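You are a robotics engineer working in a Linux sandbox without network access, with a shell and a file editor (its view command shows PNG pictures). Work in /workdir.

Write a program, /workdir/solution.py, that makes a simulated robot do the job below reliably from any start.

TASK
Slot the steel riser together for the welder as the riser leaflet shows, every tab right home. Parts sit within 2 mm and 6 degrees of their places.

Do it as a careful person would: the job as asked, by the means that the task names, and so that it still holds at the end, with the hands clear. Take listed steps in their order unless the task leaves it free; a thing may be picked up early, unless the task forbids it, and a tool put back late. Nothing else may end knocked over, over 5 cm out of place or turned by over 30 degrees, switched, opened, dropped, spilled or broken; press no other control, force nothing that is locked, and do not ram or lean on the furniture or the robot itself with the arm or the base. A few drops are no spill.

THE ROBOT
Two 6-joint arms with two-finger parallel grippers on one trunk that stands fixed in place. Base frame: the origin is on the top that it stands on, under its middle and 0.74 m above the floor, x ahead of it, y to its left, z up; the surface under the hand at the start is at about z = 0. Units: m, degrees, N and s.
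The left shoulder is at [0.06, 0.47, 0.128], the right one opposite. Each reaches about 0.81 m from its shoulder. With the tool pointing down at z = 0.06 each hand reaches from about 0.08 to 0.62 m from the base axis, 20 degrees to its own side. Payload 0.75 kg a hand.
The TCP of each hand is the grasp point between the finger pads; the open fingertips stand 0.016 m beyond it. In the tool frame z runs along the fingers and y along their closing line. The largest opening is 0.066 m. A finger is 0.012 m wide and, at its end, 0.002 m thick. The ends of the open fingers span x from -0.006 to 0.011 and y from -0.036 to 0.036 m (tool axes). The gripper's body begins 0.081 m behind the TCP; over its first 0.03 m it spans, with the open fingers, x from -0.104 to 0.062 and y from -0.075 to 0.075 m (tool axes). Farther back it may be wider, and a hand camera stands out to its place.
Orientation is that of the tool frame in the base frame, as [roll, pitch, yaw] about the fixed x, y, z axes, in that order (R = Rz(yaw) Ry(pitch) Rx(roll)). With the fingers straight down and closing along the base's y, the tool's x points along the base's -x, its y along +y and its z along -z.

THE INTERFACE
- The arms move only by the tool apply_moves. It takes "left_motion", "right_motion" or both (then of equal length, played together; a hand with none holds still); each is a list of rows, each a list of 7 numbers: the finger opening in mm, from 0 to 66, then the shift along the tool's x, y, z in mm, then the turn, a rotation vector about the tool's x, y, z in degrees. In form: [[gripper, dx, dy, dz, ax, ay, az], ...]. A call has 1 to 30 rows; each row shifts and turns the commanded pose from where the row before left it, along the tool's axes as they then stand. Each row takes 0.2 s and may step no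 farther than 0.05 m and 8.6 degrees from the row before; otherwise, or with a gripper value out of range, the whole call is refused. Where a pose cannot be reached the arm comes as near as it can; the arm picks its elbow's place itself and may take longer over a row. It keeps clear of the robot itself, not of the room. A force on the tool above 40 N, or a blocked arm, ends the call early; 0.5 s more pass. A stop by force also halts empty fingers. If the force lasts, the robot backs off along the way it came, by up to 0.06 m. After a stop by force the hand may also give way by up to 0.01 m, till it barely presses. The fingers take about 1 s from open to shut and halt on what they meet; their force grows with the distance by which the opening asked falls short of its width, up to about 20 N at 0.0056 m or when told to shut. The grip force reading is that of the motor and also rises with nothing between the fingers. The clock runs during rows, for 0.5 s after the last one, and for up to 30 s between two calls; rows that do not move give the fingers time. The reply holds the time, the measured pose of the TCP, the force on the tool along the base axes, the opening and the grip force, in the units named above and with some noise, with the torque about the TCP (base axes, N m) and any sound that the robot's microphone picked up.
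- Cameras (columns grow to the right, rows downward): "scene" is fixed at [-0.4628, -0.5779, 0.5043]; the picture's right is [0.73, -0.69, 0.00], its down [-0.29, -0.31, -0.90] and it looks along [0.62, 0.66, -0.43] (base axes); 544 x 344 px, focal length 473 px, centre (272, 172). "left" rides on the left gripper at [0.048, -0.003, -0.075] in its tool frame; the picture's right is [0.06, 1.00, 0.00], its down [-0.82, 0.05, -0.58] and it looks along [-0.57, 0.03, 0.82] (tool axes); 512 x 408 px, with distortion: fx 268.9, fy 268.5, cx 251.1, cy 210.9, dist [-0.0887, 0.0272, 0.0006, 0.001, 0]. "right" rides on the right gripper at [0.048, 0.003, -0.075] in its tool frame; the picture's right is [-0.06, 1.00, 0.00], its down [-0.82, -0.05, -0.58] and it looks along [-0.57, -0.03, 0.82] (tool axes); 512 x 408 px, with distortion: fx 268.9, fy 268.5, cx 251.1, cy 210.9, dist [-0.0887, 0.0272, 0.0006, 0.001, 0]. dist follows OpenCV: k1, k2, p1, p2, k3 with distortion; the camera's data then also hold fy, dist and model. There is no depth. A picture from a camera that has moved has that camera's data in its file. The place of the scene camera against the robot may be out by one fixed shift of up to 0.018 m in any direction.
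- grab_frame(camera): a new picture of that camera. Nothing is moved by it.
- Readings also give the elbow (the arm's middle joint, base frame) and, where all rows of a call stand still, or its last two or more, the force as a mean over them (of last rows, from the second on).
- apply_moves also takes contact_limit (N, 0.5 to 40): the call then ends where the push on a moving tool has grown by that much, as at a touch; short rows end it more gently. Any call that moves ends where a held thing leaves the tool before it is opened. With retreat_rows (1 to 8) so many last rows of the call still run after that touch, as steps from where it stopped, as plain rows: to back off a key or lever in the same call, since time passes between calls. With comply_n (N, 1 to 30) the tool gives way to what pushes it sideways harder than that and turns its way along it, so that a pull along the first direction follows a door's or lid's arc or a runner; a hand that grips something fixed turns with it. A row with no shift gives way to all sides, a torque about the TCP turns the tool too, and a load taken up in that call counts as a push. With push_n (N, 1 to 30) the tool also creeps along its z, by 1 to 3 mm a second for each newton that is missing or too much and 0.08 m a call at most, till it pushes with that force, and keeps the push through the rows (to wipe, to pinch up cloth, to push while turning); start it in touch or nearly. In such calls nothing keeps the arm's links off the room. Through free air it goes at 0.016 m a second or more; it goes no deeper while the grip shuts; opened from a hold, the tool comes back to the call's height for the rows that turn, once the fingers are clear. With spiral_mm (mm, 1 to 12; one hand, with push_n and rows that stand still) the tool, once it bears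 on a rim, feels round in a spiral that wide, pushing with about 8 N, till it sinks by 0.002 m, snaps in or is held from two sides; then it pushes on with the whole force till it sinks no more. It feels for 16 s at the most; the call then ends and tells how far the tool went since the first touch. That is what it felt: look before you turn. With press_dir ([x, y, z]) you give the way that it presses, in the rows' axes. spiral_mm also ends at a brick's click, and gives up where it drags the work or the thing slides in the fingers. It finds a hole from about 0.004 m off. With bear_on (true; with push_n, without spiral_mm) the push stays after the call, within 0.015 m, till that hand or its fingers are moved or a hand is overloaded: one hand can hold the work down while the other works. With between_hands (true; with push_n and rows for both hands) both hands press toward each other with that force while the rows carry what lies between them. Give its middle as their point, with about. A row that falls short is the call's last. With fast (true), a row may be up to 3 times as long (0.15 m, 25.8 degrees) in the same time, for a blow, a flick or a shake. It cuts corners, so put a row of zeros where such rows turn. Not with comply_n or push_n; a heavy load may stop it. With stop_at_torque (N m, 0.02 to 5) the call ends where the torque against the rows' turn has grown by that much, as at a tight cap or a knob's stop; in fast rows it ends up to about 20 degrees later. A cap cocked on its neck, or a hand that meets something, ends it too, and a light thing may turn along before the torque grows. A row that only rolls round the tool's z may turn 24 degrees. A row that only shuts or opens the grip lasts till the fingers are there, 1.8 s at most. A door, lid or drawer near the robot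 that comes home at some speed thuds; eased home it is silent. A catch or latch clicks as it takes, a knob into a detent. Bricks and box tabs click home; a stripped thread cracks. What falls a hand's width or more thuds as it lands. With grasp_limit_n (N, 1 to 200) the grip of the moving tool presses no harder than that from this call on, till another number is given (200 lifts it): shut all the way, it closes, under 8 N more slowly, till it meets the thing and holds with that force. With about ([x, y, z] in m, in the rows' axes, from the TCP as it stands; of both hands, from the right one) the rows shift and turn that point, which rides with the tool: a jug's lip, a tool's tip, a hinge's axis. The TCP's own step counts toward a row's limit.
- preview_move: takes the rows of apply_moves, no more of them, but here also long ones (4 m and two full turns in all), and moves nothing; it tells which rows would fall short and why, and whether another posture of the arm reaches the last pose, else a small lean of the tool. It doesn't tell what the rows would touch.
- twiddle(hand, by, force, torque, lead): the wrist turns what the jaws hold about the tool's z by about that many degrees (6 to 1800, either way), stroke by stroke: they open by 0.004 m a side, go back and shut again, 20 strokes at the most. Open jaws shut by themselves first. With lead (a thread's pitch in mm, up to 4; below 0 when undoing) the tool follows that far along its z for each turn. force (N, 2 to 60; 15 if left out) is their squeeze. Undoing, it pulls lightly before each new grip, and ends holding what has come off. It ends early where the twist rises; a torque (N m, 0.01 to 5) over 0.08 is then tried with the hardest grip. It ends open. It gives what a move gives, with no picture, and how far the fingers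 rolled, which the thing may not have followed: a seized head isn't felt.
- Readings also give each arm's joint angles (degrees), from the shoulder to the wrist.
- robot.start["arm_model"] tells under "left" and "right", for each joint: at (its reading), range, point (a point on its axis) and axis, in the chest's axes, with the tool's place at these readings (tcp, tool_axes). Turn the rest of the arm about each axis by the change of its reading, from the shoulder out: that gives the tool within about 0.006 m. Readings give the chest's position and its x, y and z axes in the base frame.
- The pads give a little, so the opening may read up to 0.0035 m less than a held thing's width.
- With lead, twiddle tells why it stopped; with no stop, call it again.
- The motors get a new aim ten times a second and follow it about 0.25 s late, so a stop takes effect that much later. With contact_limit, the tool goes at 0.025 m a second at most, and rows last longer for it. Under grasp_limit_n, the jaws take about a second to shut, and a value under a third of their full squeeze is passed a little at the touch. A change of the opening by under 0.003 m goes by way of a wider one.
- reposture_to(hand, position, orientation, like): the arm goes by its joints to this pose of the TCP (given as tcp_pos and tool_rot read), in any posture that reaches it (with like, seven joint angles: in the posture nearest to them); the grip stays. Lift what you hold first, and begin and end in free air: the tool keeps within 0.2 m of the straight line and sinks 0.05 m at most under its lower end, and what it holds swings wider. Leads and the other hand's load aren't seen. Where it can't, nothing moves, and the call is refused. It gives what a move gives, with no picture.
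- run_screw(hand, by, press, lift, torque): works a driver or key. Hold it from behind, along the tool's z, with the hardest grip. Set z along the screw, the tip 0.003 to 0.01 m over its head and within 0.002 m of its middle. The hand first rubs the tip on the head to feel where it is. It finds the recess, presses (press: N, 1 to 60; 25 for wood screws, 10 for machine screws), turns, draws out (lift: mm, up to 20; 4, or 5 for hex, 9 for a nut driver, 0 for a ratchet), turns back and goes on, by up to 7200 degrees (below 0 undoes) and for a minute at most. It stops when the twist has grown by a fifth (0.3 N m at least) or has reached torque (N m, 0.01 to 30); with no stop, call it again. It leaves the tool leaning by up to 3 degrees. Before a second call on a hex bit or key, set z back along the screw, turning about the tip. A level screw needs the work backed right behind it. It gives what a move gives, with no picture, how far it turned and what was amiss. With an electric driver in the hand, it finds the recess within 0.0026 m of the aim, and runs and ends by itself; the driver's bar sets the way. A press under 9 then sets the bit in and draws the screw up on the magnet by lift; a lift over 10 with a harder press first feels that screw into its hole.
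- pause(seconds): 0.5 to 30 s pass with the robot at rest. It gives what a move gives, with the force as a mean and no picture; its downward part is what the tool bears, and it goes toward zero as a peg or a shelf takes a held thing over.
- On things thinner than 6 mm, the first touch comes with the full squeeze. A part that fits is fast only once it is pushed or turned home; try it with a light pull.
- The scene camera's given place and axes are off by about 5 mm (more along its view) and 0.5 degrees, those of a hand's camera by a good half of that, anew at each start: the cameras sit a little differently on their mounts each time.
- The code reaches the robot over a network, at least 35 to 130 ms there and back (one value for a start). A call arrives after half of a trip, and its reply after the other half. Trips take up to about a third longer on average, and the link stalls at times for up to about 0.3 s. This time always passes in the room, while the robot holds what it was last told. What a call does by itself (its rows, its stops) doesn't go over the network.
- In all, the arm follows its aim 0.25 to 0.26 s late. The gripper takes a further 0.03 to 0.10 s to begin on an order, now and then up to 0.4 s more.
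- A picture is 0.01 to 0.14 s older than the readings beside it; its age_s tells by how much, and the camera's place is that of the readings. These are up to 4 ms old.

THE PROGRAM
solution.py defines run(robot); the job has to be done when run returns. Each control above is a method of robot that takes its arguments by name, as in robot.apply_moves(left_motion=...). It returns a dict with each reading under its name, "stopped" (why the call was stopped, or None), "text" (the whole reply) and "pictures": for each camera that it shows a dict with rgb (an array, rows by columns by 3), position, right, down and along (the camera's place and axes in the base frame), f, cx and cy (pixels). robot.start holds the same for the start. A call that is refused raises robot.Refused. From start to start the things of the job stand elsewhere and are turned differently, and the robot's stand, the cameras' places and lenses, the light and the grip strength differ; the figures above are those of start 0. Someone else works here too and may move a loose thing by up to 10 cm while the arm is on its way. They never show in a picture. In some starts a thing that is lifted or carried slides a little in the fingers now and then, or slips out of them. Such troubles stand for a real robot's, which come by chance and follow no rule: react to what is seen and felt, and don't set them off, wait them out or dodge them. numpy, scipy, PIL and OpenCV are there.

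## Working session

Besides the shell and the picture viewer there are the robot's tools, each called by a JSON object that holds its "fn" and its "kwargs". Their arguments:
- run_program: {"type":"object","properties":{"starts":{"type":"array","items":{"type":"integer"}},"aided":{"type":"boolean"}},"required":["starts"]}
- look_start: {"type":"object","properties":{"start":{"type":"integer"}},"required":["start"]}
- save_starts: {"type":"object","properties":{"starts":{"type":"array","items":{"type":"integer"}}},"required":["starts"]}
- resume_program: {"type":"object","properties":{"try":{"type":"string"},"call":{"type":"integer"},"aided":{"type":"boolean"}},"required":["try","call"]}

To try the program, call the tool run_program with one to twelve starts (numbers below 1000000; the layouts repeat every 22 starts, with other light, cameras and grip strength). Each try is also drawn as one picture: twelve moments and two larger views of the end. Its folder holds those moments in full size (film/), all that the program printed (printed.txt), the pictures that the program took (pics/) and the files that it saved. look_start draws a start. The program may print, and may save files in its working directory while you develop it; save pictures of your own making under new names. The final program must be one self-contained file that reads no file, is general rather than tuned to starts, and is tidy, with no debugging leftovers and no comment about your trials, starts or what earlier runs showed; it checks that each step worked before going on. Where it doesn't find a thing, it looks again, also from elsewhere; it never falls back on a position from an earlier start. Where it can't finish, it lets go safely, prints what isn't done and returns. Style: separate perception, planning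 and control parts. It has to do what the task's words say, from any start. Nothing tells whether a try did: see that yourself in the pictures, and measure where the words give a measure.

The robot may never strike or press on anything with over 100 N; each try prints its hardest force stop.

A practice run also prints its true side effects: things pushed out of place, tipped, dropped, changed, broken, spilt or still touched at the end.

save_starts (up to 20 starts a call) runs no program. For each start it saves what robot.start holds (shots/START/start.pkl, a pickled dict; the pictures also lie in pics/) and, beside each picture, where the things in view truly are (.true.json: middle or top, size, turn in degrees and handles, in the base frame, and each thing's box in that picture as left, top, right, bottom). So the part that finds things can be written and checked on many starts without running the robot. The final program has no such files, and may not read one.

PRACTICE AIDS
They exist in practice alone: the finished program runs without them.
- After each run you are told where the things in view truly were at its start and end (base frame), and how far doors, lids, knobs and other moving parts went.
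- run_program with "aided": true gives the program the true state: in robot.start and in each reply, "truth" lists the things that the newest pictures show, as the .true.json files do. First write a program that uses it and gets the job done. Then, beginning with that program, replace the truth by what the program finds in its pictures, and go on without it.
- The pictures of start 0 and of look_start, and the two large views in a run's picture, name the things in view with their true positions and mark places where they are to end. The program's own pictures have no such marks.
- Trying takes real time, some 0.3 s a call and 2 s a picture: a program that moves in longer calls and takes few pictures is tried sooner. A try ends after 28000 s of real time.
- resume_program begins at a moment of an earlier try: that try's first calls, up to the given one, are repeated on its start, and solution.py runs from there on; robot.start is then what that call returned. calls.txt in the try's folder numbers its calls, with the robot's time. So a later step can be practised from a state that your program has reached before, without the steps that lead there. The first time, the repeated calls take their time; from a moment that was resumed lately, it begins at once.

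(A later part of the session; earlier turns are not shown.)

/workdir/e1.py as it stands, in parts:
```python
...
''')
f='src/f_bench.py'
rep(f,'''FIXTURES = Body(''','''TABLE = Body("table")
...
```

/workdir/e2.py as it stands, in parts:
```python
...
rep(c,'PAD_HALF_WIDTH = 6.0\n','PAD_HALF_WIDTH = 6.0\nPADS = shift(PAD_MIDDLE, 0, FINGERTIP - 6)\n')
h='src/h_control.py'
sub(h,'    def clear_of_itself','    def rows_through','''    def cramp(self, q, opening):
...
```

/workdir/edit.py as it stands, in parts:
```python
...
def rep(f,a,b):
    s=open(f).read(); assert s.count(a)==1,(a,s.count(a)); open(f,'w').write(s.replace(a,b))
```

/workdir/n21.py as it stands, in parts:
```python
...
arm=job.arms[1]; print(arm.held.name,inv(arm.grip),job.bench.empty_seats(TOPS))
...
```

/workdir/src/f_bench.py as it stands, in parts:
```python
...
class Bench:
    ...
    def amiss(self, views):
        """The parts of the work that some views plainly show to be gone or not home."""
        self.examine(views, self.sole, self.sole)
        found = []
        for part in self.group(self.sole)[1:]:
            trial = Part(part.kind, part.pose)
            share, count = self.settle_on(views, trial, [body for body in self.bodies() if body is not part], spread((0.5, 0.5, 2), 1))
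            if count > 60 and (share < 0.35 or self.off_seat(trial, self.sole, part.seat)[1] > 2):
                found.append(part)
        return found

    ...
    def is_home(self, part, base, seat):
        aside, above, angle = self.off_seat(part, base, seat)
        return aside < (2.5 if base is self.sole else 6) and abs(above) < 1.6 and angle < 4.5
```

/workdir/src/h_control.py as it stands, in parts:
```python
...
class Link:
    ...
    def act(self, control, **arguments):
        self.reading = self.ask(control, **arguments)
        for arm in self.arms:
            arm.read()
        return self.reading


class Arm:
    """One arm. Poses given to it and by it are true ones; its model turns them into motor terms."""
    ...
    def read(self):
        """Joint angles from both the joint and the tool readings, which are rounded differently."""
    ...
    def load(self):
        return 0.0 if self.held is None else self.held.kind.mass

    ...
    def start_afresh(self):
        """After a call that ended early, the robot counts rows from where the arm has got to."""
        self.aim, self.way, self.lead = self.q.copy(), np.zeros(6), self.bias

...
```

View /workdir/runs/029_start16/film.png

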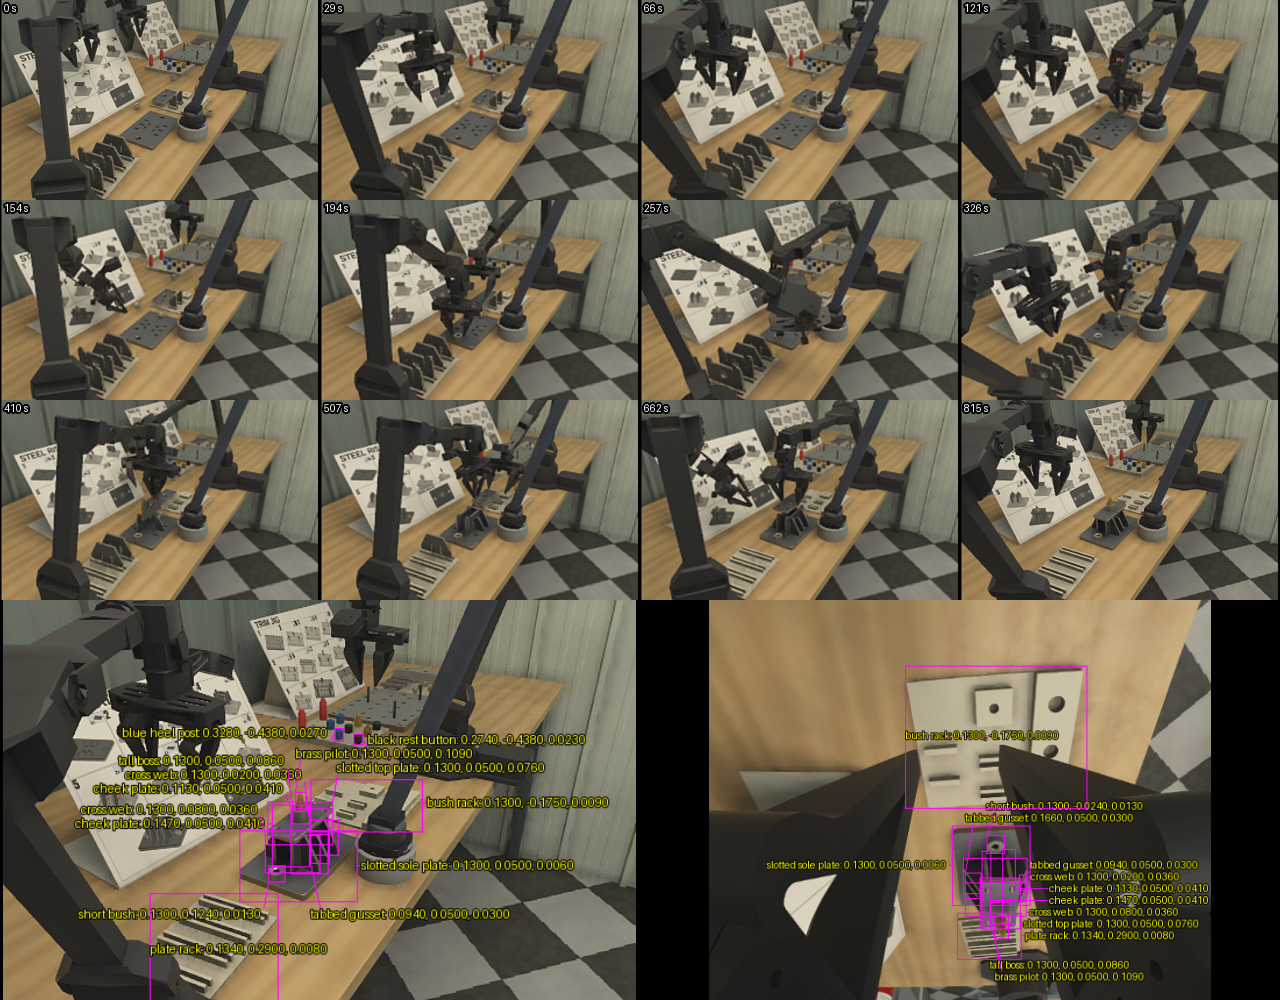

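```bash
cd /workdir && python - <<'EOF'
import pickle,numpy as np,glob,re,collections
np.set_printoptions(precision=2,suppress=True,linewidth=170)
D=pickle.load(open('runs/026_start16/log.pkl','rb'))
M=[m for m in D['moves'] if m['side']=='right']
for m in M[-60::4]+M[-4:]: print(m['call'],m['by'],m['tag'],m['load'],np.degrees(m['aims'][-1]-m['q']),m['tool'][:3,3].round())
D=pickle.load(open('runs/029_start16/log.pkl','rb'))
M=[m for m in D['moves'] if m['side']=='right']
print()
for m in M[:40:3]: print(m['call'],m['by'],m['tag'],m['load'],np.degrees(m['aims'][-1]-m['q']),m['tool'][:3,3].round())
H=collections.defaultdict(list)
for f in glob.glob('runs/026_*/ex.txt'):
    for l in open(f):
        m=re.match(r'HOME \[.*?\] (.*) \[(.*)\]',l)
        if m: H[m[1]].append([float(v) for v in m[2].split()])
for k,v in H.items(): v=np.array(v); print(k,len(v),v.mean(0),v.std(0),v.min(0),v.max(0))
EOF
```

```text
219 nudge place gusset 0.0 [ 0.   -1.43 -1.11  0.51  0.75 -0.47] [160.  48.  65.]
226 nudge pick gusset 0.0 [-0.42  0.37 -0.26  0.51  0.6  -0.49] [ 122. -115.  100.]
231 nudge pick gusset 0.0 [-0.06  0.35 -0.2   0.5   0.57 -0.3 ] [ 121. -115.   74.]
235 nudge pick gusset 0.0 [ 0.01  0.26 -0.16  0.49  0.64 -0.16] [ 121. -115.   54.]
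239 nudge pick gusset 0.06 [-0.44 -1.05 -1.05  0.85  0.99 -0.99] [ 120. -115.   68.]
248 nudge place gusset 0.06 [-0.43 -1.42  0.22  0.78 -0.03 -0.57] [100.  50.  70.]
254 nudge place gusset 0.06 [-0.42  0.23 -0.3   0.71  0.44 -0.56] [100.  48.  57.]
258 nudge place gusset 0.06 [-0.51  0.28 -0.13  0.7   0.15 -0.6 ] [100.  48.  50.]
262 nudge place gusset 0.06 [-0.63  0.83  0.26  0.68 -0.15 -0.52] [100.  49.  49.]
268 nudge place gusset 0.0 [-0.28 -1.63 -0.65  0.62  0.26 -0.54] [101.  51.  61.]
295 follow place cheek plate 0.0 [-0.57  0.2  -0.49  0.28  0.97 -0.76] [ 167. -262.  235.]
415 follow place cross web 0.0 [-0.68  0.43 -0.25 -1.09  0.57  1.72] [ 116. -122.   98.]
548 nudge pick top plate 0.0 [-0.62  0.4  -0.34  0.49  0.64 -0.58] [ 194. -157.   72.]
553 nudge pick top plate 0.0 [-0.23  0.37 -0.26  0.33  0.62 -0.41] [ 194. -157.   40.]
557 nudge pick top plate 0.39 [-0.25 -1.4  -1.17  0.39  0.94 -0.55] [ 194. -158.   34.]
557 nudge pick top plate 0.39 [-0.25 -1.4  -1.17  0.39  0.94 -0.55] [ 194. -158.   34.]
558 nudge pick top plate 0.39 [-0.28 -1.2  -1.41  0.41  1.01 -0.52] [ 194. -158.   39.]
559 nudge pick top plate 0.39 [-0.3  -1.31 -1.26  0.41  0.96 -0.65] [ 194. -157.   44.]
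560 follow pick top plate 0.39 [-0.23 -0.84 -1.32  0.42  1.07 -0.55] [ 195. -156.   66.]

570 nudge  0.0 [-0.33 -1.32 -1.42  0.54  0.85 -0.94] [ 194. -157.   70.]
573 follow  0.0 [-0.26 -1.31 -1.73  0.3   1.06 -0.55] [ 194. -156.  115.]
579 follow search 0.0 [-0.42  0.25 -1.98  0.57  1.05 -0.9 ] [ 268. -209.  187.]
585 nudge pick top plate 0.0 [-0.09 -0.42 -0.27 -0.01  0.32 -0.32] [ 200. -157.   92.]
588 nudge pick top plate 0.0 [-0.04 -0.4  -0.15  0.27  0.26 -0.35] [ 195. -157.   56.]
592 nudge pick top plate 0.0 [-0.27 -0.51 -0.13  0.39  0.37 -0.82] [ 193. -157.   43.]
595 set_fingers pick top plate 0.0 [-0.25 -0.5  -0.27  0.52  0.45 -0.87] [ 193. -158.   35.]
598 nudge pick top plate 0.39 [-0.25 -2.22 -1.09  0.5   0.48 -0.91] [ 193. -157.   49.]
604 nudge place top plate 0.39 [-0.2  -0.95 -0.68  0.38  0.47 -0.32] [130.  50. 112.]
609 nudge place top plate 0.39 [-0.27 -1.05 -0.85  0.41  0.47 -0.65] [128.  50. 103.]
614 nudge place top plate 0.39 [ 0.   -0.96 -0.9   0.37  0.15 -0.56] [128.  51.  97.]
617 nudge place top plate 0.39 [-0.02 -2.69 -0.84  0.5   0.65 -0.53] [128.  51.  91.]
620 nudge place top plate 0.39 [-0.04 -2.52 -0.01  0.48 -0.15 -0.51] [128.  51.  90.]
623 nudge place top plate 0.39 [-0.03 -2.11  0.14  0.45 -0.28 -0.6 ] [128.  51.  89.]
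short bush 20 [0.36 0.43 0.47] [0.16 0.16 0.28] [0.2 0.1 0.1] [0.7 0.8 1. ]
gusset 20 [0.42 0.55 0.44] [0.13 0.14 0.22] [0.2 0.4 0.2] [0.7 0.8 0.9]
cheek plate 20 [0.48 0.47 0.3 ] [0.23 0.18 0.13] [0.1 0.2 0.1] [1.  0.8 0.5]
cross web 18 [0.45 0.29 0.24] [0.2  0.15 0.15] [0.  0.1 0. ] [0.8 0.7 0.6]
top plate 6 [0.63 0.33 0.77] [0.29 0.12 0.18] [0.1 0.1 0.5] [1.  0.5 1.1]
tall boss 5 [0.64 0.66 0.52] [0.12 0.44 0.12] [ 0.5 -0.2  0.4] [0.8 1.  0.7]
brass pilot 5 [0.7  0.78 0.62] [0.4  0.17 0.17] [0.2 0.6 0.4] [1.2 1.1 0.9]
```

```bash
cd /workdir && python - <<'EOF'
from edit import *
f='src/h_control.py'
rep(f,'''        for arm in self.arms:
            arm.read()
        return self.reading
''','''        for arm in self.arms:
            arm.read()
            if self.reading["stopped"]:
                arm.start_afresh()
        return self.reading
''')
rep('src/f_bench.py',"abs(above) < 1.6 and","abs(above) < 1.9 and")
rep('src/f_bench.py',"part.seat)[1] > 2):","part.seat)[1] > 2.5):")
EOF
cat src/*.py exlib4.py > solution.py
```

```text
(no output)
```

{"fn": "run_program", "kwargs": {"starts": [6,8,10,12,19,23,29,33,42,43,38,7], "aided": true}}

```text
start 6: the program ran to its end; ended at 771 s after 702 calls; force stops 0; side effects: none; picture: runs/030_start6/film.png
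truly, at the start (base frame, m): cheek plate middle [0.125, 0.291, 0.045], turned -7.0 degrees; cross web middle [0.113, 0.2, 0.04], turned -7.0 degrees; tabbed gusset middle [0.102, -0.147, 0.034], turned 3.0 degrees; short bush middle [-0.035, -0.249, 0.011], turned 129.0 degrees; cheek plate middle [0.119, 0.246, 0.045], turned -7.0 degrees; cross web middle [0.107, 0.154, 0.04], turned -7.0 degrees; short bush middle [0.343, -0.348, 0.011], turned -54.0 degrees; slotted top plate middle [0.168, -0.19, 0.021], turned -87.0 degrees; tall boss middle [0.223, -0.342, 0.014], turned -49.0 degrees; brass pilot middle [0.237, -0.106, 0.02], turned 142.0 degrees; riser leaflet middle [0.372, -0.001, 0.133], turned -91.0 degrees; slotted sole plate middle [0.13, 0.0, 0.006], turned -90.0 degrees; plate rack middle [0.116, 0.223, 0.008], turned -97.0 degrees; bush rack middle [0.103, -0.209, 0.009], turned -87.0 degrees; blue heel post middle [0.328, -0.488, 0.027], turned -90.0 degrees; black rest button middle [0.274, -0.488, 0.023], turned -90.0 degrees
truly, at the end (base frame, m): cheek plate middle [0.113, 0.0, 0.041], turned -90.0 degrees; cross web middle [0.13, 0.03, 0.036], turned 0.0 degrees; tabbed gusset middle [0.094, 0.0, 0.03], turned -180.0 degrees; short bush middle [0.13, -0.074, 0.013], turned 93.0 degrees; cheek plate middle [0.147, 0.0, 0.041], turned -90.0 degrees; cross web middle [0.13, -0.03, 0.036], turned 0.0 degrees; tabbed gusset middle [0.166, 0.0, 0.03], turned 0.0 degrees; short bush middle [0.13, 0.074, 0.013], turned 7.0 degrees; slotted top plate middle [0.13, 0.0, 0.076], turned -90.0 degrees; tall boss middle [0.13, 0.001, 0.086], turned -18.0 degrees; brass pilot middle [0.131, 0.001, 0.109], turned 152.0 degrees; plate rack middle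 [0.116, 0.225, 0.008], turned -97.0 degrees; bush rack middle [0.103, -0.209, 0.009], turned -87.0 degrees; black rest button middle [0.274, -0.488, 0.023], turned -90.0 degrees; blue heel post middle [0.328, -0.488, 0.027], turned -90.0 degrees; slotted sole plate middle [0.13, 0.0, 0.006], turned -90.0 degrees
All parts of the riser are home.

start 8: the program ran to its end; ended at 764 s after 717 calls; force stops 0; side effects: none; picture: runs/030_start8/film.png
truly, at the start (base frame, m): cheek plate middle [0.115, 0.322, 0.045], turned 9.0 degrees; cross web middle [0.129, 0.231, 0.04], turned 9.0 degrees; tabbed gusset middle [0.113, -0.112, 0.034], turned -1.0 degrees; short bush middle [0.191, -0.354, 0.011], turned 157.0 degrees; cheek plate middle [0.122, 0.277, 0.045], turned 9.0 degrees; cross web middle [0.136, 0.186, 0.04], turned 9.0 degrees; tabbed gusset middle [0.113, -0.158, 0.034], turned -1.0 degrees; short bush middle [-0.016, -0.238, 0.011], turned -170.0 degrees; slotted top plate middle [0.177, -0.159, 0.021], turned -91.0 degrees; tall boss middle [0.224, -0.044, 0.014], turned -160.0 degrees; brass pilot middle [0.31, -0.307, 0.02], turned 145.0 degrees; riser leaflet middle [0.378, 0.094, 0.133], turned -96.0 degrees; slotted sole plate middle [0.13, 0.05, 0.006], turned -90.0 degrees; bush rack middle [0.11, -0.174, 0.009], turned -91.0 degrees; plate rack middle [0.125, 0.254, 0.008], turned -81.0 degrees; blue heel post middle [0.328, -0.438, 0.027], turned -90.0 degrees
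truly, at the end (base frame, m): cheek plate middle [0.147, 0.05, 0.041], turned -90.0 degrees; cross web middle [0.13, 0.08, 0.036], turned 0.0 degrees; tabbed gusset middle [0.094, 0.05, 0.03], turned 180.0 degrees; short bush middle [0.13, -0.024, 0.013], turned -167.0 degrees; cheek plate middle [0.113, 0.05, 0.041], turned -90.0 degrees; cross web middle [0.13, 0.02, 0.036], turned 0.0 degrees; tabbed gusset middle [0.166, 0.05, 0.03], turned 0.0 degrees; short bush middle [0.13, 0.124, 0.013], turned -170.0 degrees; slotted top plate middle [0.131, 0.05, 0.076], turned -90.0 degrees; tall boss middle [0.13, 0.05, 0.086], turned -178.0 degrees; brass pilot middle [0.13, 0.05, 0.109], turned -163.0 degrees; plate rack middle [0.125, 0.256, 0.008], turned -82.0 degrees; bush rack middle [0.11, -0.175, 0.009], turned -91.0 degrees; black rest button middle [0.274, -0.438, 0.023], turned -90.0 degrees; riser leaflet middle [0.378, 0.094, 0.133], turned -96.0 degrees; slotted sole plate middle [0.13, 0.05, 0.006], turned -90.0 degrees
All parts of the riser are home.

start 10: the program ran to its end; ended at 737 s after 721 calls; force stops 0; side effects: none; picture: runs/030_start10/film.png
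truly, at the start (base frame, m): cheek plate middle [0.084, 0.339, 0.045], turned 21.0 degrees; cross web middle [0.117, 0.254, 0.04], turned 21.0 degrees; tabbed gusset middle [0.132, -0.113, 0.034], turned 0.0 degrees; short bush middle [0.25, -0.054, 0.011], turned -85.0 degrees; cheek plate middle [0.1, 0.297, 0.045], turned 21.0 degrees; cross web middle [0.134, 0.211, 0.04], turned 21.0 degrees; tabbed gusset middle [0.132, -0.159, 0.034], turned 0.0 degrees; short bush middle [-0.013, -0.107, 0.011], turned 125.0 degrees; slotted top plate middle [0.196, -0.159, 0.021], turned -90.0 degrees; tall boss middle [0.207, -0.391, 0.014], turned 78.0 degrees; brass pilot middle [0.209, -0.33, 0.02], turned 123.0 degrees; riser leaflet middle [0.405, 0.005, 0.133], turned -85.0 degrees; slotted sole plate middle [0.13, 0.05, 0.006], turned -90.0 degrees; red guide post middle [0.436, -0.438, 0.043], turned -90.0 degrees; blue heel post middle [0.328, -0.438, 0.027], turned -90.0 degrees; black rest button middle [0.274, -0.438, 0.023], turned -90.0 degrees
truly, at the end (base frame, m): cheek plate middle [0.113, 0.05, 0.041], turned 90.0 degrees; cross web middle [0.13, 0.08, 0.036], turned 0.0 degrees; tabbed gusset middle [0.094, 0.05, 0.03], turned -180.0 degrees; short bush middle [0.13, 0.124, 0.013], turned -89.0 degrees; cheek plate middle [0.147, 0.05, 0.041], turned 90.0 degrees; cross web middle [0.13, 0.02, 0.036], turned 0.0 degrees; tabbed gusset middle [0.166, 0.05, 0.03], turned 0.0 degrees; short bush middle [0.13, -0.024, 0.013], turned 136.0 degrees; slotted top plate middle [0.13, 0.051, 0.076], turned -90.0 degrees; tall boss middle [0.131, 0.051, 0.086], turned 129.0 degrees; brass pilot middle [0.131, 0.051, 0.109], turned 163.0 degrees; plate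 rack middle [0.108, 0.278, 0.008], turned -69.0 degrees; bush rack middle [0.13, -0.175, 0.009], turned -90.0 degrees; black rest button middle [0.274, -0.438, 0.023], turned -90.0 degrees; slotted sole plate middle [0.13, 0.05, 0.006], turned -90.0 degrees; blue heel post middle [0.328, -0.438, 0.027], turned -90.0 degrees
All parts of the riser are home.

start 12: the program ran to its end; ended at 797 s after 684 calls; force stops 0; side effects: none; picture: runs/030_start12/film.png
truly, at the start (base frame, m): cheek plate middle [0.12, 0.287, 0.045], turned 9.0 degrees; cross web middle [0.134, 0.196, 0.04], turned 9.0 degrees; tabbed gusset middle [0.132, -0.163, 0.034], turned 0.0 degrees; short bush middle [0.326, -0.37, 0.011], turned 38.0 degrees; cheek plate middle [0.127, 0.242, 0.045], turned 9.0 degrees; cross web middle [0.141, 0.151, 0.04], turned 9.0 degrees; tabbed gusset middle [0.132, -0.209, 0.034], turned 0.0 degrees; short bush middle [-0.026, -0.168, 0.011], turned -12.0 degrees; slotted top plate middle [0.196, -0.209, 0.021], turned -90.0 degrees; tall boss middle [0.209, -0.091, 0.014], turned -51.0 degrees; brass pilot middle [0.201, -0.326, 0.02], turned -39.0 degrees; riser leaflet middle [0.405, -0.005, 0.133], turned -108.0 degrees; slotted sole plate middle [0.13, 0.0, 0.006], turned -90.0 degrees; blue heel post middle [0.328, -0.488, 0.027], turned -90.0 degrees; black rest button middle [0.274, -0.488, 0.023], turned -90.0 degrees; plate rack middle [0.131, 0.219, 0.008], turned -81.0 degrees
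truly, at the end (base frame, m): cheek plate middle [0.113, 0.0, 0.041], turned -90.0 degrees; cross web middle [0.13, 0.03, 0.036], turned 0.0 degrees; tabbed gusset middle [0.094, 0.0, 0.03], turned -180.0 degrees; short bush middle [0.13, 0.074, 0.013], turned 108.0 degrees; cheek plate middle [0.147, 0.0, 0.041], turned -90.0 degrees; cross web middle [0.13, -0.03, 0.036], turned 0.0 degrees; tabbed gusset middle [0.166, 0.0, 0.03], turned 0.0 degrees; short bush middle [0.13, -0.074, 0.013], turned -43.0 degrees; slotted top plate middle [0.13, 0.001, 0.076], turned -90.0 degrees; tall boss middle [0.131, 0.001, 0.086], turned -107.0 degrees; brass pilot middle [0.131, 0.0, 0.109], turned -3.0 degrees; plate rack middle [0.131, 0.22, 0.008], turned -82.0 degrees; bush rack middle [0.13, -0.226, 0.009], turned -90.0 degrees; slotted sole plate middle [0.13, 0.0, 0.006], turned -90.0 degrees; riser leaflet middle [0.405, -0.005, 0.133], turned -108.0 degrees
All parts of the riser are home.

start 19: the program ran to its end; ended at 804 s after 730 calls; force stops 0; side effects: none; picture: runs/030_start19/film.png
truly, at the start (base frame, m): cheek plate middle [0.189, 0.351, 0.045], turned -27.0 degrees; cross web middle [0.147, 0.269, 0.04], turned -27.0 degrees; tabbed gusset middle [0.132, -0.113, 0.034], turned 0.0 degrees; short bush middle [0.098, -0.317, 0.011], turned -165.0 degrees; cheek plate middle [0.168, 0.31, 0.045], turned -27.0 degrees; cross web middle [0.127, 0.228, 0.04], turned -27.0 degrees; tabbed gusset middle [0.132, -0.159, 0.034], turned 0.0 degrees; short bush middle [0.032, -0.339, 0.011], turned 0.0 degrees; slotted top plate middle [0.196, -0.159, 0.021], turned -90.0 degrees; tall boss middle [0.239, -0.335, 0.014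], turned 59.0 degrees; brass pilot middle [0.242, -0.014, 0.02], turned 92.0 degrees; riser leaflet middle [0.397, 0.086, 0.133], turned -94.0 degrees; plate rack middle [0.158, 0.289, 0.008], turned -117.0 degrees; bush rack middle [0.13, -0.175, 0.009], turned -90.0 degrees; slotted sole plate middle [0.13, 0.05, 0.006], turned -90.0 degrees; red guide post middle [0.436, -0.438, 0.043], turned -90.0 degrees
truly, at the end (base frame, m): cheek plate middle [0.113, 0.05, 0.041], turned -90.0 degrees; cross web middle [0.13, 0.08, 0.036], turned 0.0 degrees; tabbed gusset middle [0.094, 0.05, 0.03], turned -180.0 degrees; short bush middle [0.13, -0.024, 0.013], turned -163.0 degrees; cheek plate middle [0.147, 0.05, 0.041], turned -90.0 degrees; cross web middle [0.13, 0.02, 0.036], turned 0.0 degrees; tabbed gusset middle [0.166, 0.05, 0.03], turned 0.0 degrees; short bush middle [0.13, 0.124, 0.013], turned -161.0 degrees; slotted top plate middle [0.13, 0.05, 0.076], turned -90.0 degrees; tall boss middle [0.131, 0.05, 0.086], turned 96.0 degrees; brass pilot middle [0.131, 0.05, 0.109], turned 82.0 degrees; plate rack middle [0.158, 0.29, 0.008], turned -117.0 degrees; bush rack middle [0.13, -0.175, 0.009], turned -90.0 degrees; slotted sole plate middle [0.13, 0.05, 0.006], turned -90.0 degrees; riser leaflet middle [0.397, 0.086, 0.133], turned -94.0 degrees
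All parts of the riser are home.

start 23: the program ran to its end; ended at 800 s after 743 calls; force stops 0; side effects: none; picture: runs/030_start23/film.png
truly, at the start (base frame, m): cheek plate middle [0.141, 0.346, 0.045], turned -23.0 degrees; cross web middle [0.105, 0.262, 0.04], turned -23.0 degrees; tabbed gusset middle [0.125, -0.109, 0.034], turned -3.0 degrees; short bush middle [0.352, -0.298, 0.011], turned -31.0 degrees; cheek plate middle [0.123, 0.304, 0.045], turned -23.0 degrees; cross web middle [0.086, 0.22, 0.04], turned -23.0 degrees; tabbed gusset middle [0.122, -0.155, 0.034], turned -3.0 degrees; short bush middle [0.168, -0.375, 0.011], turned 123.0 degrees; slotted top plate middle [0.186, -0.158, 0.021], turned -93.0 degrees; tall boss middle [-0.023, -0.172, 0.014], turned 29.0 degrees; brass pilot middle [0.253, 0.117, 0.02], turned -179.0 degrees; red guide post middle [0.436, -0.438, 0.043], turned -90.0 degrees; red guide post middle [0.436, -0.546, 0.043], turned -90.0 degrees; blue heel post middle [0.382, -0.492, 0.027], turned -90.0 degrees; blue heel post middle [0.328, -0.438, 0.027], turned -90.0 degrees; black rest button middle [0.328, -0.492, 0.023], turned -90.0 degrees
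truly, at the end (base frame, m): cheek plate middle [0.113, 0.05, 0.041], turned -90.0 degrees; cross web middle [0.13, 0.08, 0.036], turned 0.0 degrees; tabbed gusset middle [0.094, 0.05, 0.03], turned 179.0 degrees; short bush middle [0.13, 0.124, 0.013], turned 21.0 degrees; cheek plate middle [0.147, 0.05, 0.041], turned -90.0 degrees; cross web middle [0.13, 0.02, 0.036], turned 0.0 degrees; tabbed gusset middle [0.166, 0.05, 0.03], turned 0.0 degrees; short bush middle [0.13, -0.024, 0.013], turned 162.0 degrees; slotted top plate middle [0.13, 0.05, 0.076], turned -90.0 degrees; tall boss middle [0.13, 0.05, 0.086], turned -7.0 degrees; brass pilot middle [0.13, 0.05, 0.109], turned 174.0 degrees; plate rack middle [0.114, 0.283, 0.008], turned -113.0 degrees; bush rack middle [0.12, -0.171, 0.009], turned -93.0 degrees; black rest button middle [0.274, -0.438, 0.023], turned -90.0 degrees; riser leaflet middle [0.381, 0.091, 0.133], turned -90.0 degrees; slotted sole plate middle [0.13, 0.05, 0.006], turned -90.0 degrees
All parts of the riser are home.

start 29: the program ran to its end; ended at 781 s after 739 calls; force stops 0; side effects: none; picture: runs/030_start29/film.png
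truly, at the start (base frame, m): cheek plate middle [0.171, 0.334, 0.045], turned -8.0 degrees; cross web middle [0.158, 0.243, 0.04], turned -8.0 degrees; tabbed gusset middle [0.132, -0.113, 0.034], turned 0.0 degrees; short bush middle [-0.015, -0.3, 0.011], turned -6.0 degrees; cheek plate middle [0.165, 0.288, 0.045], turned -8.0 degrees; cross web middle [0.152, 0.197, 0.04], turned -8.0 degrees; tabbed gusset middle [0.132, -0.159, 0.034], turned 0.0 degrees; short bush middle [-0.018, -0.17, 0.011], turned -158.0 degrees; slotted top plate middle [0.196, -0.159, 0.021], turned -90.0 degrees; tall boss middle [0.169, -0.296, 0.015], turned 180.0 degrees; brass pilot middle [0.075, -0.342, 0.02], turned 153.0 degrees; riser leaflet middle [0.362, 0.073, 0.133], turned -93.0 degrees; slotted sole plate middle [0.13, 0.05, 0.006], turned -90.0 degrees; plate rack middle [0.161, 0.266, 0.008], turned -98.0 degrees; bush rack middle [0.13, -0.175, 0.009], turned -90.0 degrees; blue heel post middle [0.328, -0.438, 0.027], turned -90.0 degrees
truly, at the end (base frame, m): cheek plate middle [0.147, 0.05, 0.041], turned -90.0 degrees; cross web middle [0.13, 0.02, 0.036], turned 0.0 degrees; tabbed gusset middle [0.094, 0.05, 0.03], turned -179.0 degrees; short bush middle [0.13, -0.024, 0.013], turned -33.0 degrees; cheek plate middle [0.113, 0.05, 0.041], turned -90.0 degrees; cross web middle [0.13, 0.08, 0.036], turned 0.0 degrees; tabbed gusset middle [0.166, 0.05, 0.03], turned 0.0 degrees; short bush middle [0.13, 0.124, 0.013], turned -168.0 degrees; slotted top plate middle [0.13, 0.05, 0.076], turned -90.0 degrees; tall boss middle [0.131, 0.051, 0.086], turned -58.0 degrees; brass pilot middle [0.131, 0.051, 0.109], turned -64.0 degrees; plate rack middle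 [0.161, 0.268, 0.008], turned -98.0 degrees; bush rack middle [0.13, -0.175, 0.009], turned -90.0 degrees; riser leaflet middle [0.362, 0.073, 0.133], turned -93.0 degrees; slotted sole plate middle [0.13, 0.05, 0.006], turned -90.0 degrees; brass locating pin middle [0.274, -0.492, 0.03], turned -90.0 degrees
All parts of the riser are home.

start 33: the program ran to its end; ended at 945 s after 811 calls; force stops 1, the hardest at 40 N; side effects: none; picture: runs/030_start33/film.png
truly, at the start (base frame, m): cheek plate middle [0.193, 0.329, 0.045], turned -17.0 degrees; cross web middle [0.165, 0.241, 0.04], turned -17.0 degrees; tabbed gusset middle [0.132, -0.113, 0.034], turned 0.0 degrees; short bush middle [0.158, -0.325, 0.011], turned 160.0 degrees; cheek plate middle [0.179, 0.285, 0.045], turned -17.0 degrees; cross web middle [0.152, 0.197, 0.04], turned -17.0 degrees; tabbed gusset middle [0.132, -0.159, 0.034], turned 0.0 degrees; short bush middle [-0.011, -0.154, 0.011], turned 119.0 degrees; slotted top plate middle [0.196, -0.159, 0.021], turned -90.0 degrees; tall boss middle [0.109, -0.291, 0.015], turned 179.0 degrees; brass pilot middle [0.279, -0.249, 0.02], turned 46.0 degrees; riser leaflet middle [0.406, -0.038, 0.133], turned -89.0 degrees; red guide post middle [0.436, -0.438, 0.043], turned -90.0 degrees; blue heel post middle [0.328, -0.438, 0.027], turned -90.0 degrees; plate rack middle [0.172, 0.263, 0.008], turned -107.0 degrees; bush rack middle [0.13, -0.175, 0.009], turned -90.0 degrees
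truly, at the end (base frame, m): cheek plate middle [0.113, 0.05, 0.041], turned -90.0 degrees; cross web middle [0.13, 0.08, 0.036], turned 0.0 degrees; tabbed gusset middle [0.094, 0.05, 0.03], turned -180.0 degrees; short bush middle [0.13, -0.024, 0.013], turned -179.0 degrees; cheek plate middle [0.147, 0.05, 0.041], turned -90.0 degrees; cross web middle [0.13, 0.02, 0.036], turned 0.0 degrees; tabbed gusset middle [0.166, 0.05, 0.03], turned 0.0 degrees; short bush middle [0.13, 0.124, 0.013], turned 103.0 degrees; slotted top plate middle [0.13, 0.051, 0.076], turned -90.0 degrees; tall boss middle [0.13, 0.051, 0.086], turned -15.0 degrees; brass pilot middle [0.13, 0.051, 0.109], turned 47.0 degrees; plate rack middle [0.172, 0.264, 0.008], turned -107.0 degrees; bush rack middle [0.13, -0.175, 0.009], turned -90.0 degrees; slotted sole plate middle [0.13, 0.05, 0.006], turned -90.0 degrees; blue heel post middle [0.328, -0.438, 0.027], turned -90.0 degrees; riser leaflet middle [0.406, -0.038, 0.133], turned -89.0 degrees
All parts of the riser are home.

start 42: the program ran to its end; ended at 776 s after 727 calls; force stops 0; side effects: none; picture: runs/030_start42/film.png
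truly, at the start (base frame, m): cheek plate middle [0.131, 0.329, 0.045], turned 13.0 degrees; cross web middle [0.152, 0.239, 0.04], turned 13.0 degrees; tabbed gusset middle [0.132, -0.113, 0.034], turned 0.0 degrees; short bush middle [-0.013, -0.297, 0.011], turned -175.0 degrees; cheek plate middle [0.142, 0.284, 0.045], turned 13.0 degrees; cross web middle [0.163, 0.194, 0.04], turned 13.0 degrees; tabbed gusset middle [0.132, -0.159, 0.034], turned 0.0 degrees; short bush middle [-0.003, -0.213, 0.011], turned -102.0 degrees; slotted top plate middle [0.196, -0.159, 0.021], turned -90.0 degrees; tall boss middle [0.193, -0.372, 0.014], turned 141.0 degrees; brass pilot middle [-0.001, -0.132, 0.009], turned -93.0 degrees; riser leaflet middle [0.415, -0.004, 0.133], turned -104.0 degrees; bush rack middle [0.13, -0.175, 0.009], turned -90.0 degrees; plate rack middle [0.147, 0.261, 0.008], turned -77.0 degrees; slotted sole plate middle [0.13, 0.05, 0.006], turned -90.0 degrees
truly, at the end (base frame, m): cheek plate middle [0.147, 0.05, 0.041], turned -90.0 degrees; cross web middle [0.13, 0.08, 0.036], turned 0.0 degrees; tabbed gusset middle [0.094, 0.05, 0.03], turned -180.0 degrees; short bush middle [0.13, -0.024, 0.013], turned 155.0 degrees; cheek plate middle [0.113, 0.05, 0.041], turned -90.0 degrees; cross web middle [0.13, 0.02, 0.036], turned 0.0 degrees; tabbed gusset middle [0.166, 0.05, 0.03], turned 1.0 degrees; short bush middle [0.13, 0.124, 0.013], turned -108.0 degrees; slotted top plate middle [0.13, 0.051, 0.076], turned -90.0 degrees; tall boss middle [0.131, 0.051, 0.086], turned -167.0 degrees; brass pilot middle [0.131, 0.051, 0.109], turned -124.0 degrees; plate rack middle [0.146, 0.264, 0.008], turned -77.0 degrees; bush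 rack middle [0.13, -0.175, 0.009], turned -90.0 degrees; black rest button middle [0.274, -0.438, 0.023], turned -90.0 degrees; slotted sole plate middle [0.13, 0.05, 0.006], turned -90.0 degrees; blue heel post middle [0.328, -0.438, 0.027], turned -90.0 degrees
All parts of the riser are home.

start 43: the program ran to its end; ended at 793 s after 723 calls; force stops 0; side effects: none; picture: runs/030_start43/film.png
truly, at the start (base frame, m): cheek plate middle [0.09, 0.34, 0.045], turned 21.0 degrees; cross web middle [0.123, 0.254, 0.04], turned 21.0 degrees; tabbed gusset middle [0.112, -0.093, 0.034], turned 1.0 degrees; short bush middle [0.01, 0.087, 0.011], turned -138.0 degrees; cheek plate middle [0.106, 0.297, 0.045], turned 21.0 degrees; cross web middle [0.139, 0.211, 0.04], turned 21.0 degrees; tabbed gusset middle [0.113, -0.139, 0.034], turned 1.0 degrees; short bush middle [-0.011, -0.266, 0.011], turned -119.0 degrees; slotted top plate middle [0.177, -0.138, 0.021], turned -89.0 degrees; tall boss middle [-0.028, -0.205, 0.014], turned 51.0 degrees; brass pilot middle [0.115, -0.322, 0.02], turned 129.0 degrees; riser leaflet middle [0.391, 0.067, 0.133], turned -87.0 degrees; slotted sole plate middle [0.13, 0.05, 0.006], turned -90.0 degrees; bush rack middle [0.112, -0.155, 0.009], turned -89.0 degrees; plate rack middle [0.115, 0.275, 0.008], turned -69.0 degrees; blue heel post middle [0.328, -0.438, 0.027], turned -90.0 degrees
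truly, at the end (base frame, m): cheek plate middle [0.113, 0.05, 0.041], turned 90.0 degrees; cross web middle [0.13, 0.02, 0.036], turned 0.0 degrees; tabbed gusset middle [0.166, 0.05, 0.03], turned 0.0 degrees; short bush middle [0.13, 0.124, 0.013], turned -128.0 degrees; cheek plate middle [0.147, 0.05, 0.041], turned 90.0 degrees; cross web middle [0.13, 0.08, 0.036], turned 0.0 degrees; tabbed gusset middle [0.094, 0.05, 0.03], turned -180.0 degrees; short bush middle [0.13, -0.024, 0.013], turned -151.0 degrees; slotted top plate middle [0.13, 0.05, 0.076], turned -90.0 degrees; tall boss middle [0.13, 0.05, 0.086], turned 34.0 degrees; brass pilot middle [0.13, 0.05, 0.109], turned 146.0 degrees; plate rack middle [0.113, 0.279, 0.008], turned -69.0 degrees; bush rack middle [0.112, -0.156, 0.009], turned -88.0 degrees; black rest button middle [0.274, -0.438, 0.023], turned -90.0 degrees; slotted sole plate middle [0.13, 0.05, 0.006], turned -90.0 degrees; blue heel post middle [0.328, -0.438, 0.027], turned -90.0 degrees
All parts of the riser are home.

start 38: the program ran to its end; ended at 752 s after 712 calls; force stops 0; side effects: none; picture: runs/030_start38/film.png
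truly, at the start (base frame, m): cheek plate middle [0.128, 0.356, 0.045], turned 5.0 degrees; cross web middle [0.137, 0.264, 0.04], turned 5.0 degrees; tabbed gusset middle [0.132, -0.113, 0.034], turned 0.0 degrees; short bush middle [0.252, -0.049, 0.011], turned -93.0 degrees; cheek plate middle [0.133, 0.31, 0.045], turned 5.0 degrees; cross web middle [0.141, 0.219, 0.04], turned 5.0 degrees; tabbed gusset middle [0.132, -0.159, 0.034], turned 0.0 degrees; short bush middle [-0.006, -0.134, 0.011], turned 11.0 degrees; slotted top plate middle [0.196, -0.159, 0.021], turned -90.0 degrees; tall boss middle [0.261, -0.36, 0.014], turned -169.0 degrees; brass pilot middle [0.116, -0.293, 0.02], turned 26.0 degrees; riser leaflet middle [0.405, 0.046, 0.133], turned -96.0 degrees; slotted sole plate middle [0.13, 0.05, 0.006], turned -90.0 degrees; bush rack middle [0.13, -0.175, 0.009], turned -90.0 degrees; plate rack middle [0.135, 0.287, 0.008], turned -85.0 degrees; blue heel post middle [0.328, -0.438, 0.027], turned -90.0 degrees
truly, at the end (base frame, m): cheek plate middle [0.147, 0.05, 0.041], turned -90.0 degrees; cross web middle [0.13, 0.08, 0.036], turned 0.0 degrees; tabbed gusset middle [0.094, 0.05, 0.03], turned -180.0 degrees; short bush middle [0.13, 0.124, 0.013], turned -101.0 degrees; cheek plate middle [0.113, 0.05, 0.041], turned -90.0 degrees; cross web middle [0.13, 0.02, 0.036], turned 0.0 degrees; tabbed gusset middle [0.166, 0.05, 0.03], turned 0.0 degrees; short bush middle [0.13, -0.024, 0.013], turned -17.0 degrees; slotted top plate middle [0.13, 0.05, 0.076], turned -90.0 degrees; tall boss middle [0.13, 0.05, 0.086], turned -117.0 degrees; brass pilot middle [0.13, 0.05, 0.109], turned 32.0 degrees; plate rack middle [0.134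, 0.289, 0.008], turned -85.0 degrees; bush rack middle [0.13, -0.175, 0.009], turned -90.0 degrees; slotted sole plate middle [0.13, 0.05, 0.006], turned -90.0 degrees; blue heel post middle [0.328, -0.438, 0.027], turned -90.0 degrees; riser leaflet middle [0.405, 0.046, 0.133], turned -96.0 degrees
All parts of the riser are home.

start 7: the program ran to its end; ended at 808 s after 738 calls; force stops 0; side effects: none; picture: runs/030_start7/film.png
truly, at the start (base frame, m): cheek plate middle [0.171, 0.334, 0.045], turned -8.0 degrees; cross web middle [0.158, 0.243, 0.04], turned -8.0 degrees; tabbed gusset middle [0.132, -0.113, 0.034], turned 0.0 degrees; short bush middle [-0.015, -0.3, 0.011], turned -6.0 degrees; cheek plate middle [0.165, 0.288, 0.045], turned -8.0 degrees; cross web middle [0.152, 0.197, 0.04], turned -8.0 degrees; tabbed gusset middle [0.132, -0.159, 0.034], turned 0.0 degrees; short bush middle [-0.018, -0.17, 0.011], turned -158.0 degrees; slotted top plate middle [0.196, -0.159, 0.021], turned -90.0 degrees; tall boss middle [0.169, -0.296, 0.015], turned 180.0 degrees; brass pilot middle [0.075, -0.342, 0.02], turned 153.0 degrees; riser leaflet middle [0.362, 0.073, 0.133], turned -93.0 degrees; slotted sole plate middle [0.13, 0.05, 0.006], turned -90.0 degrees; plate rack middle [0.161, 0.266, 0.008], turned -98.0 degrees; bush rack middle [0.13, -0.175, 0.009], turned -90.0 degrees; black rest button middle [0.274, -0.438, 0.023], turned -90.0 degrees
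truly, at the end (base frame, m): cheek plate middle [0.113, 0.05, 0.041], turned -90.0 degrees; cross web middle [0.13, 0.08, 0.036], turned 0.0 degrees; tabbed gusset middle [0.094, 0.05, 0.03], turned -180.0 degrees; short bush middle [0.13, -0.024, 0.013], turned -36.0 degrees; cheek plate middle [0.147, 0.05, 0.041], turned -90.0 degrees; cross web middle [0.13, 0.02, 0.036], turned 0.0 degrees; tabbed gusset middle [0.166, 0.05, 0.03], turned 0.0 degrees; short bush middle [0.13, 0.124, 0.013], turned -178.0 degrees; slotted top plate middle [0.13, 0.051, 0.076], turned -90.0 degrees; tall boss middle [0.13, 0.051, 0.086], turned -59.0 degrees; brass pilot middle [0.13, 0.051, 0.109], turned -76.0 degrees; plate rack middle [0.161, 0.266, 0.008], turned -98.0 degrees; bush rack middle [0.13, -0.175, 0.009], turned -90.0 degrees; riser leaflet middle [0.362, 0.073, 0.133], turned -93.0 degrees; slotted sole plate middle [0.13, 0.05, 0.006], turned -90.0 degrees; blue heel post middle [0.328, -0.438, 0.027], turned -90.0 degrees
All parts of the riser are home.
```

```bash
cd /workdir; rm -rf src_030; cp -r src src_030; for d in runs/030_*; do echo == $d; grep -E '^(TROUBLE|STOP|FEEL|SETDOWN|IMPASSE|SOUND|Traceback|END)' $d/ex.txt | cut -c1-260; grep -E '^STOCK' $d/ex.txt | sed -E 's/found.*missing/missing/' ; grep -E '^AMISS' $d/ex.txt | grep -v '\[\]'; done
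```

```text
== runs/030_start10
END [737s #721] real 1380
STOCK 0 [59s #46] 12 views None missing [] cpu 53
== runs/030_start12
END [797s #684] real 1379
STOCK 0 [64s #46] 12 views None missing [] cpu 54
== runs/030_start19
END [804s #730] real 1357
STOCK 0 [63s #46] 12 views None missing [] cpu 47
== runs/030_start23
STOP [632s #609] apply_moves stopped in row 7 (right hand): the held thing left the tool; the commanded pose is now the measured one ["right joints allow a turn about the tool's z of: [160.0, -180.0]", 'stopped in row 7 (right hand): the held thing left the to
TROUBLE [634s #609] the right arm was stopped: stopped in row 7 (right hand): the held thing left the tool; the commanded pose is now the measured one
END [800s #743] real 1381
STOCK 0 [61s #46] 12 views None missing [] cpu 52
STOCK 1 [656s #623] 4 views [   5.5 -173.2  126.2] missing [] cpu 3
== runs/030_start29
END [781s #739] real 1358
STOCK 0 [59s #46] 12 views None missing [] cpu 55
== runs/030_start33
SETDOWN [692s #620] [ -20. -187.   15.] 90.0
STOP [709s #637] apply_moves stopped in row 1 (right hand): the force on the tool passed its limit at 40 N (the readings are from after the stop); the commanded pose is now the measured one ["right joints allow a turn about the tool's z of: [160.0, -190.0]", '
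TROUBLE [710s #637] the right arm was stopped: stopped in row 1 (right hand): the force on the tool passed its limit at 40 N (the readings are from after the stop); the commanded pose is now the measured one
SETDOWN [719s #647] [ -11.6 -190.    15. ] 90.0
TROUBLE [828s #732] the brass pilot is not where it was
END [945s #811] real 1449
STOCK 0 [64s #46] 12 views None missing [] cpu 48
STOCK 1 [858s #751] 4 views [ 282.2 -248.3   20. ] missing [] cpu 6
== runs/030_start38
STOP [59s #47] apply_moves None ["right hand out of reach, approached as far as the arm can: row 6 (row 6: the arm would meet the robot's body; short by 0.006 m and 1.0 degrees)", "right joints allow a turn about the tool's z of: [0.0, -150.0]"]
STOP [91s #49] apply_moves None ["right hand out of reach, approached as far as the arm can: row 1 (row 1: the arm would meet the robot's body; short by 0.011 m and 1.0 degrees)", "right joints allow a turn about the tool's z of: [0.0, -150.0]"]
END [752s #712] real 1351
STOCK 0 [59s #46] 12 views None missing [] cpu 47
== runs/030_start42
END [776s #727] real 1379
STOCK 0 [61s #46] 12 views None missing [] cpu 62
== runs/030_start43
END [793s #723] real 1391
STOCK 0 [62s #46] 12 views None missing [] cpu 51
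== runs/030_start6
END [771s #702] real 1371
STOCK 0 [60s #46] 12 views None missing [] cpu 54
== runs/030_start7
STOP [643s #602] apply_moves None ["right hand out of reach, approached as far as the arm can: row 1 (row 1: the arm would meet the robot's body; short by 0.003 m and 0.0 degrees)", "right joints allow a turn about the tool's z of: [0.0, -10.0]"]
STOP [644s #603] apply_moves None ["right hand out of reach, approached as far as the arm can: row 1 (row 1: the arm would meet the robot's body; short by 0.006 m and 1.0 degrees)", "right joints allow a turn about the tool's z of: [0.0, -10.0]"]
END [808s #738] real 1394
STOCK 0 [61s #46] 12 views None missing [] cpu 60
== runs/030_start8
END [764s #717] real 1355
STOCK 0 [60s #46] 12 views None missing [] cpu 51
```

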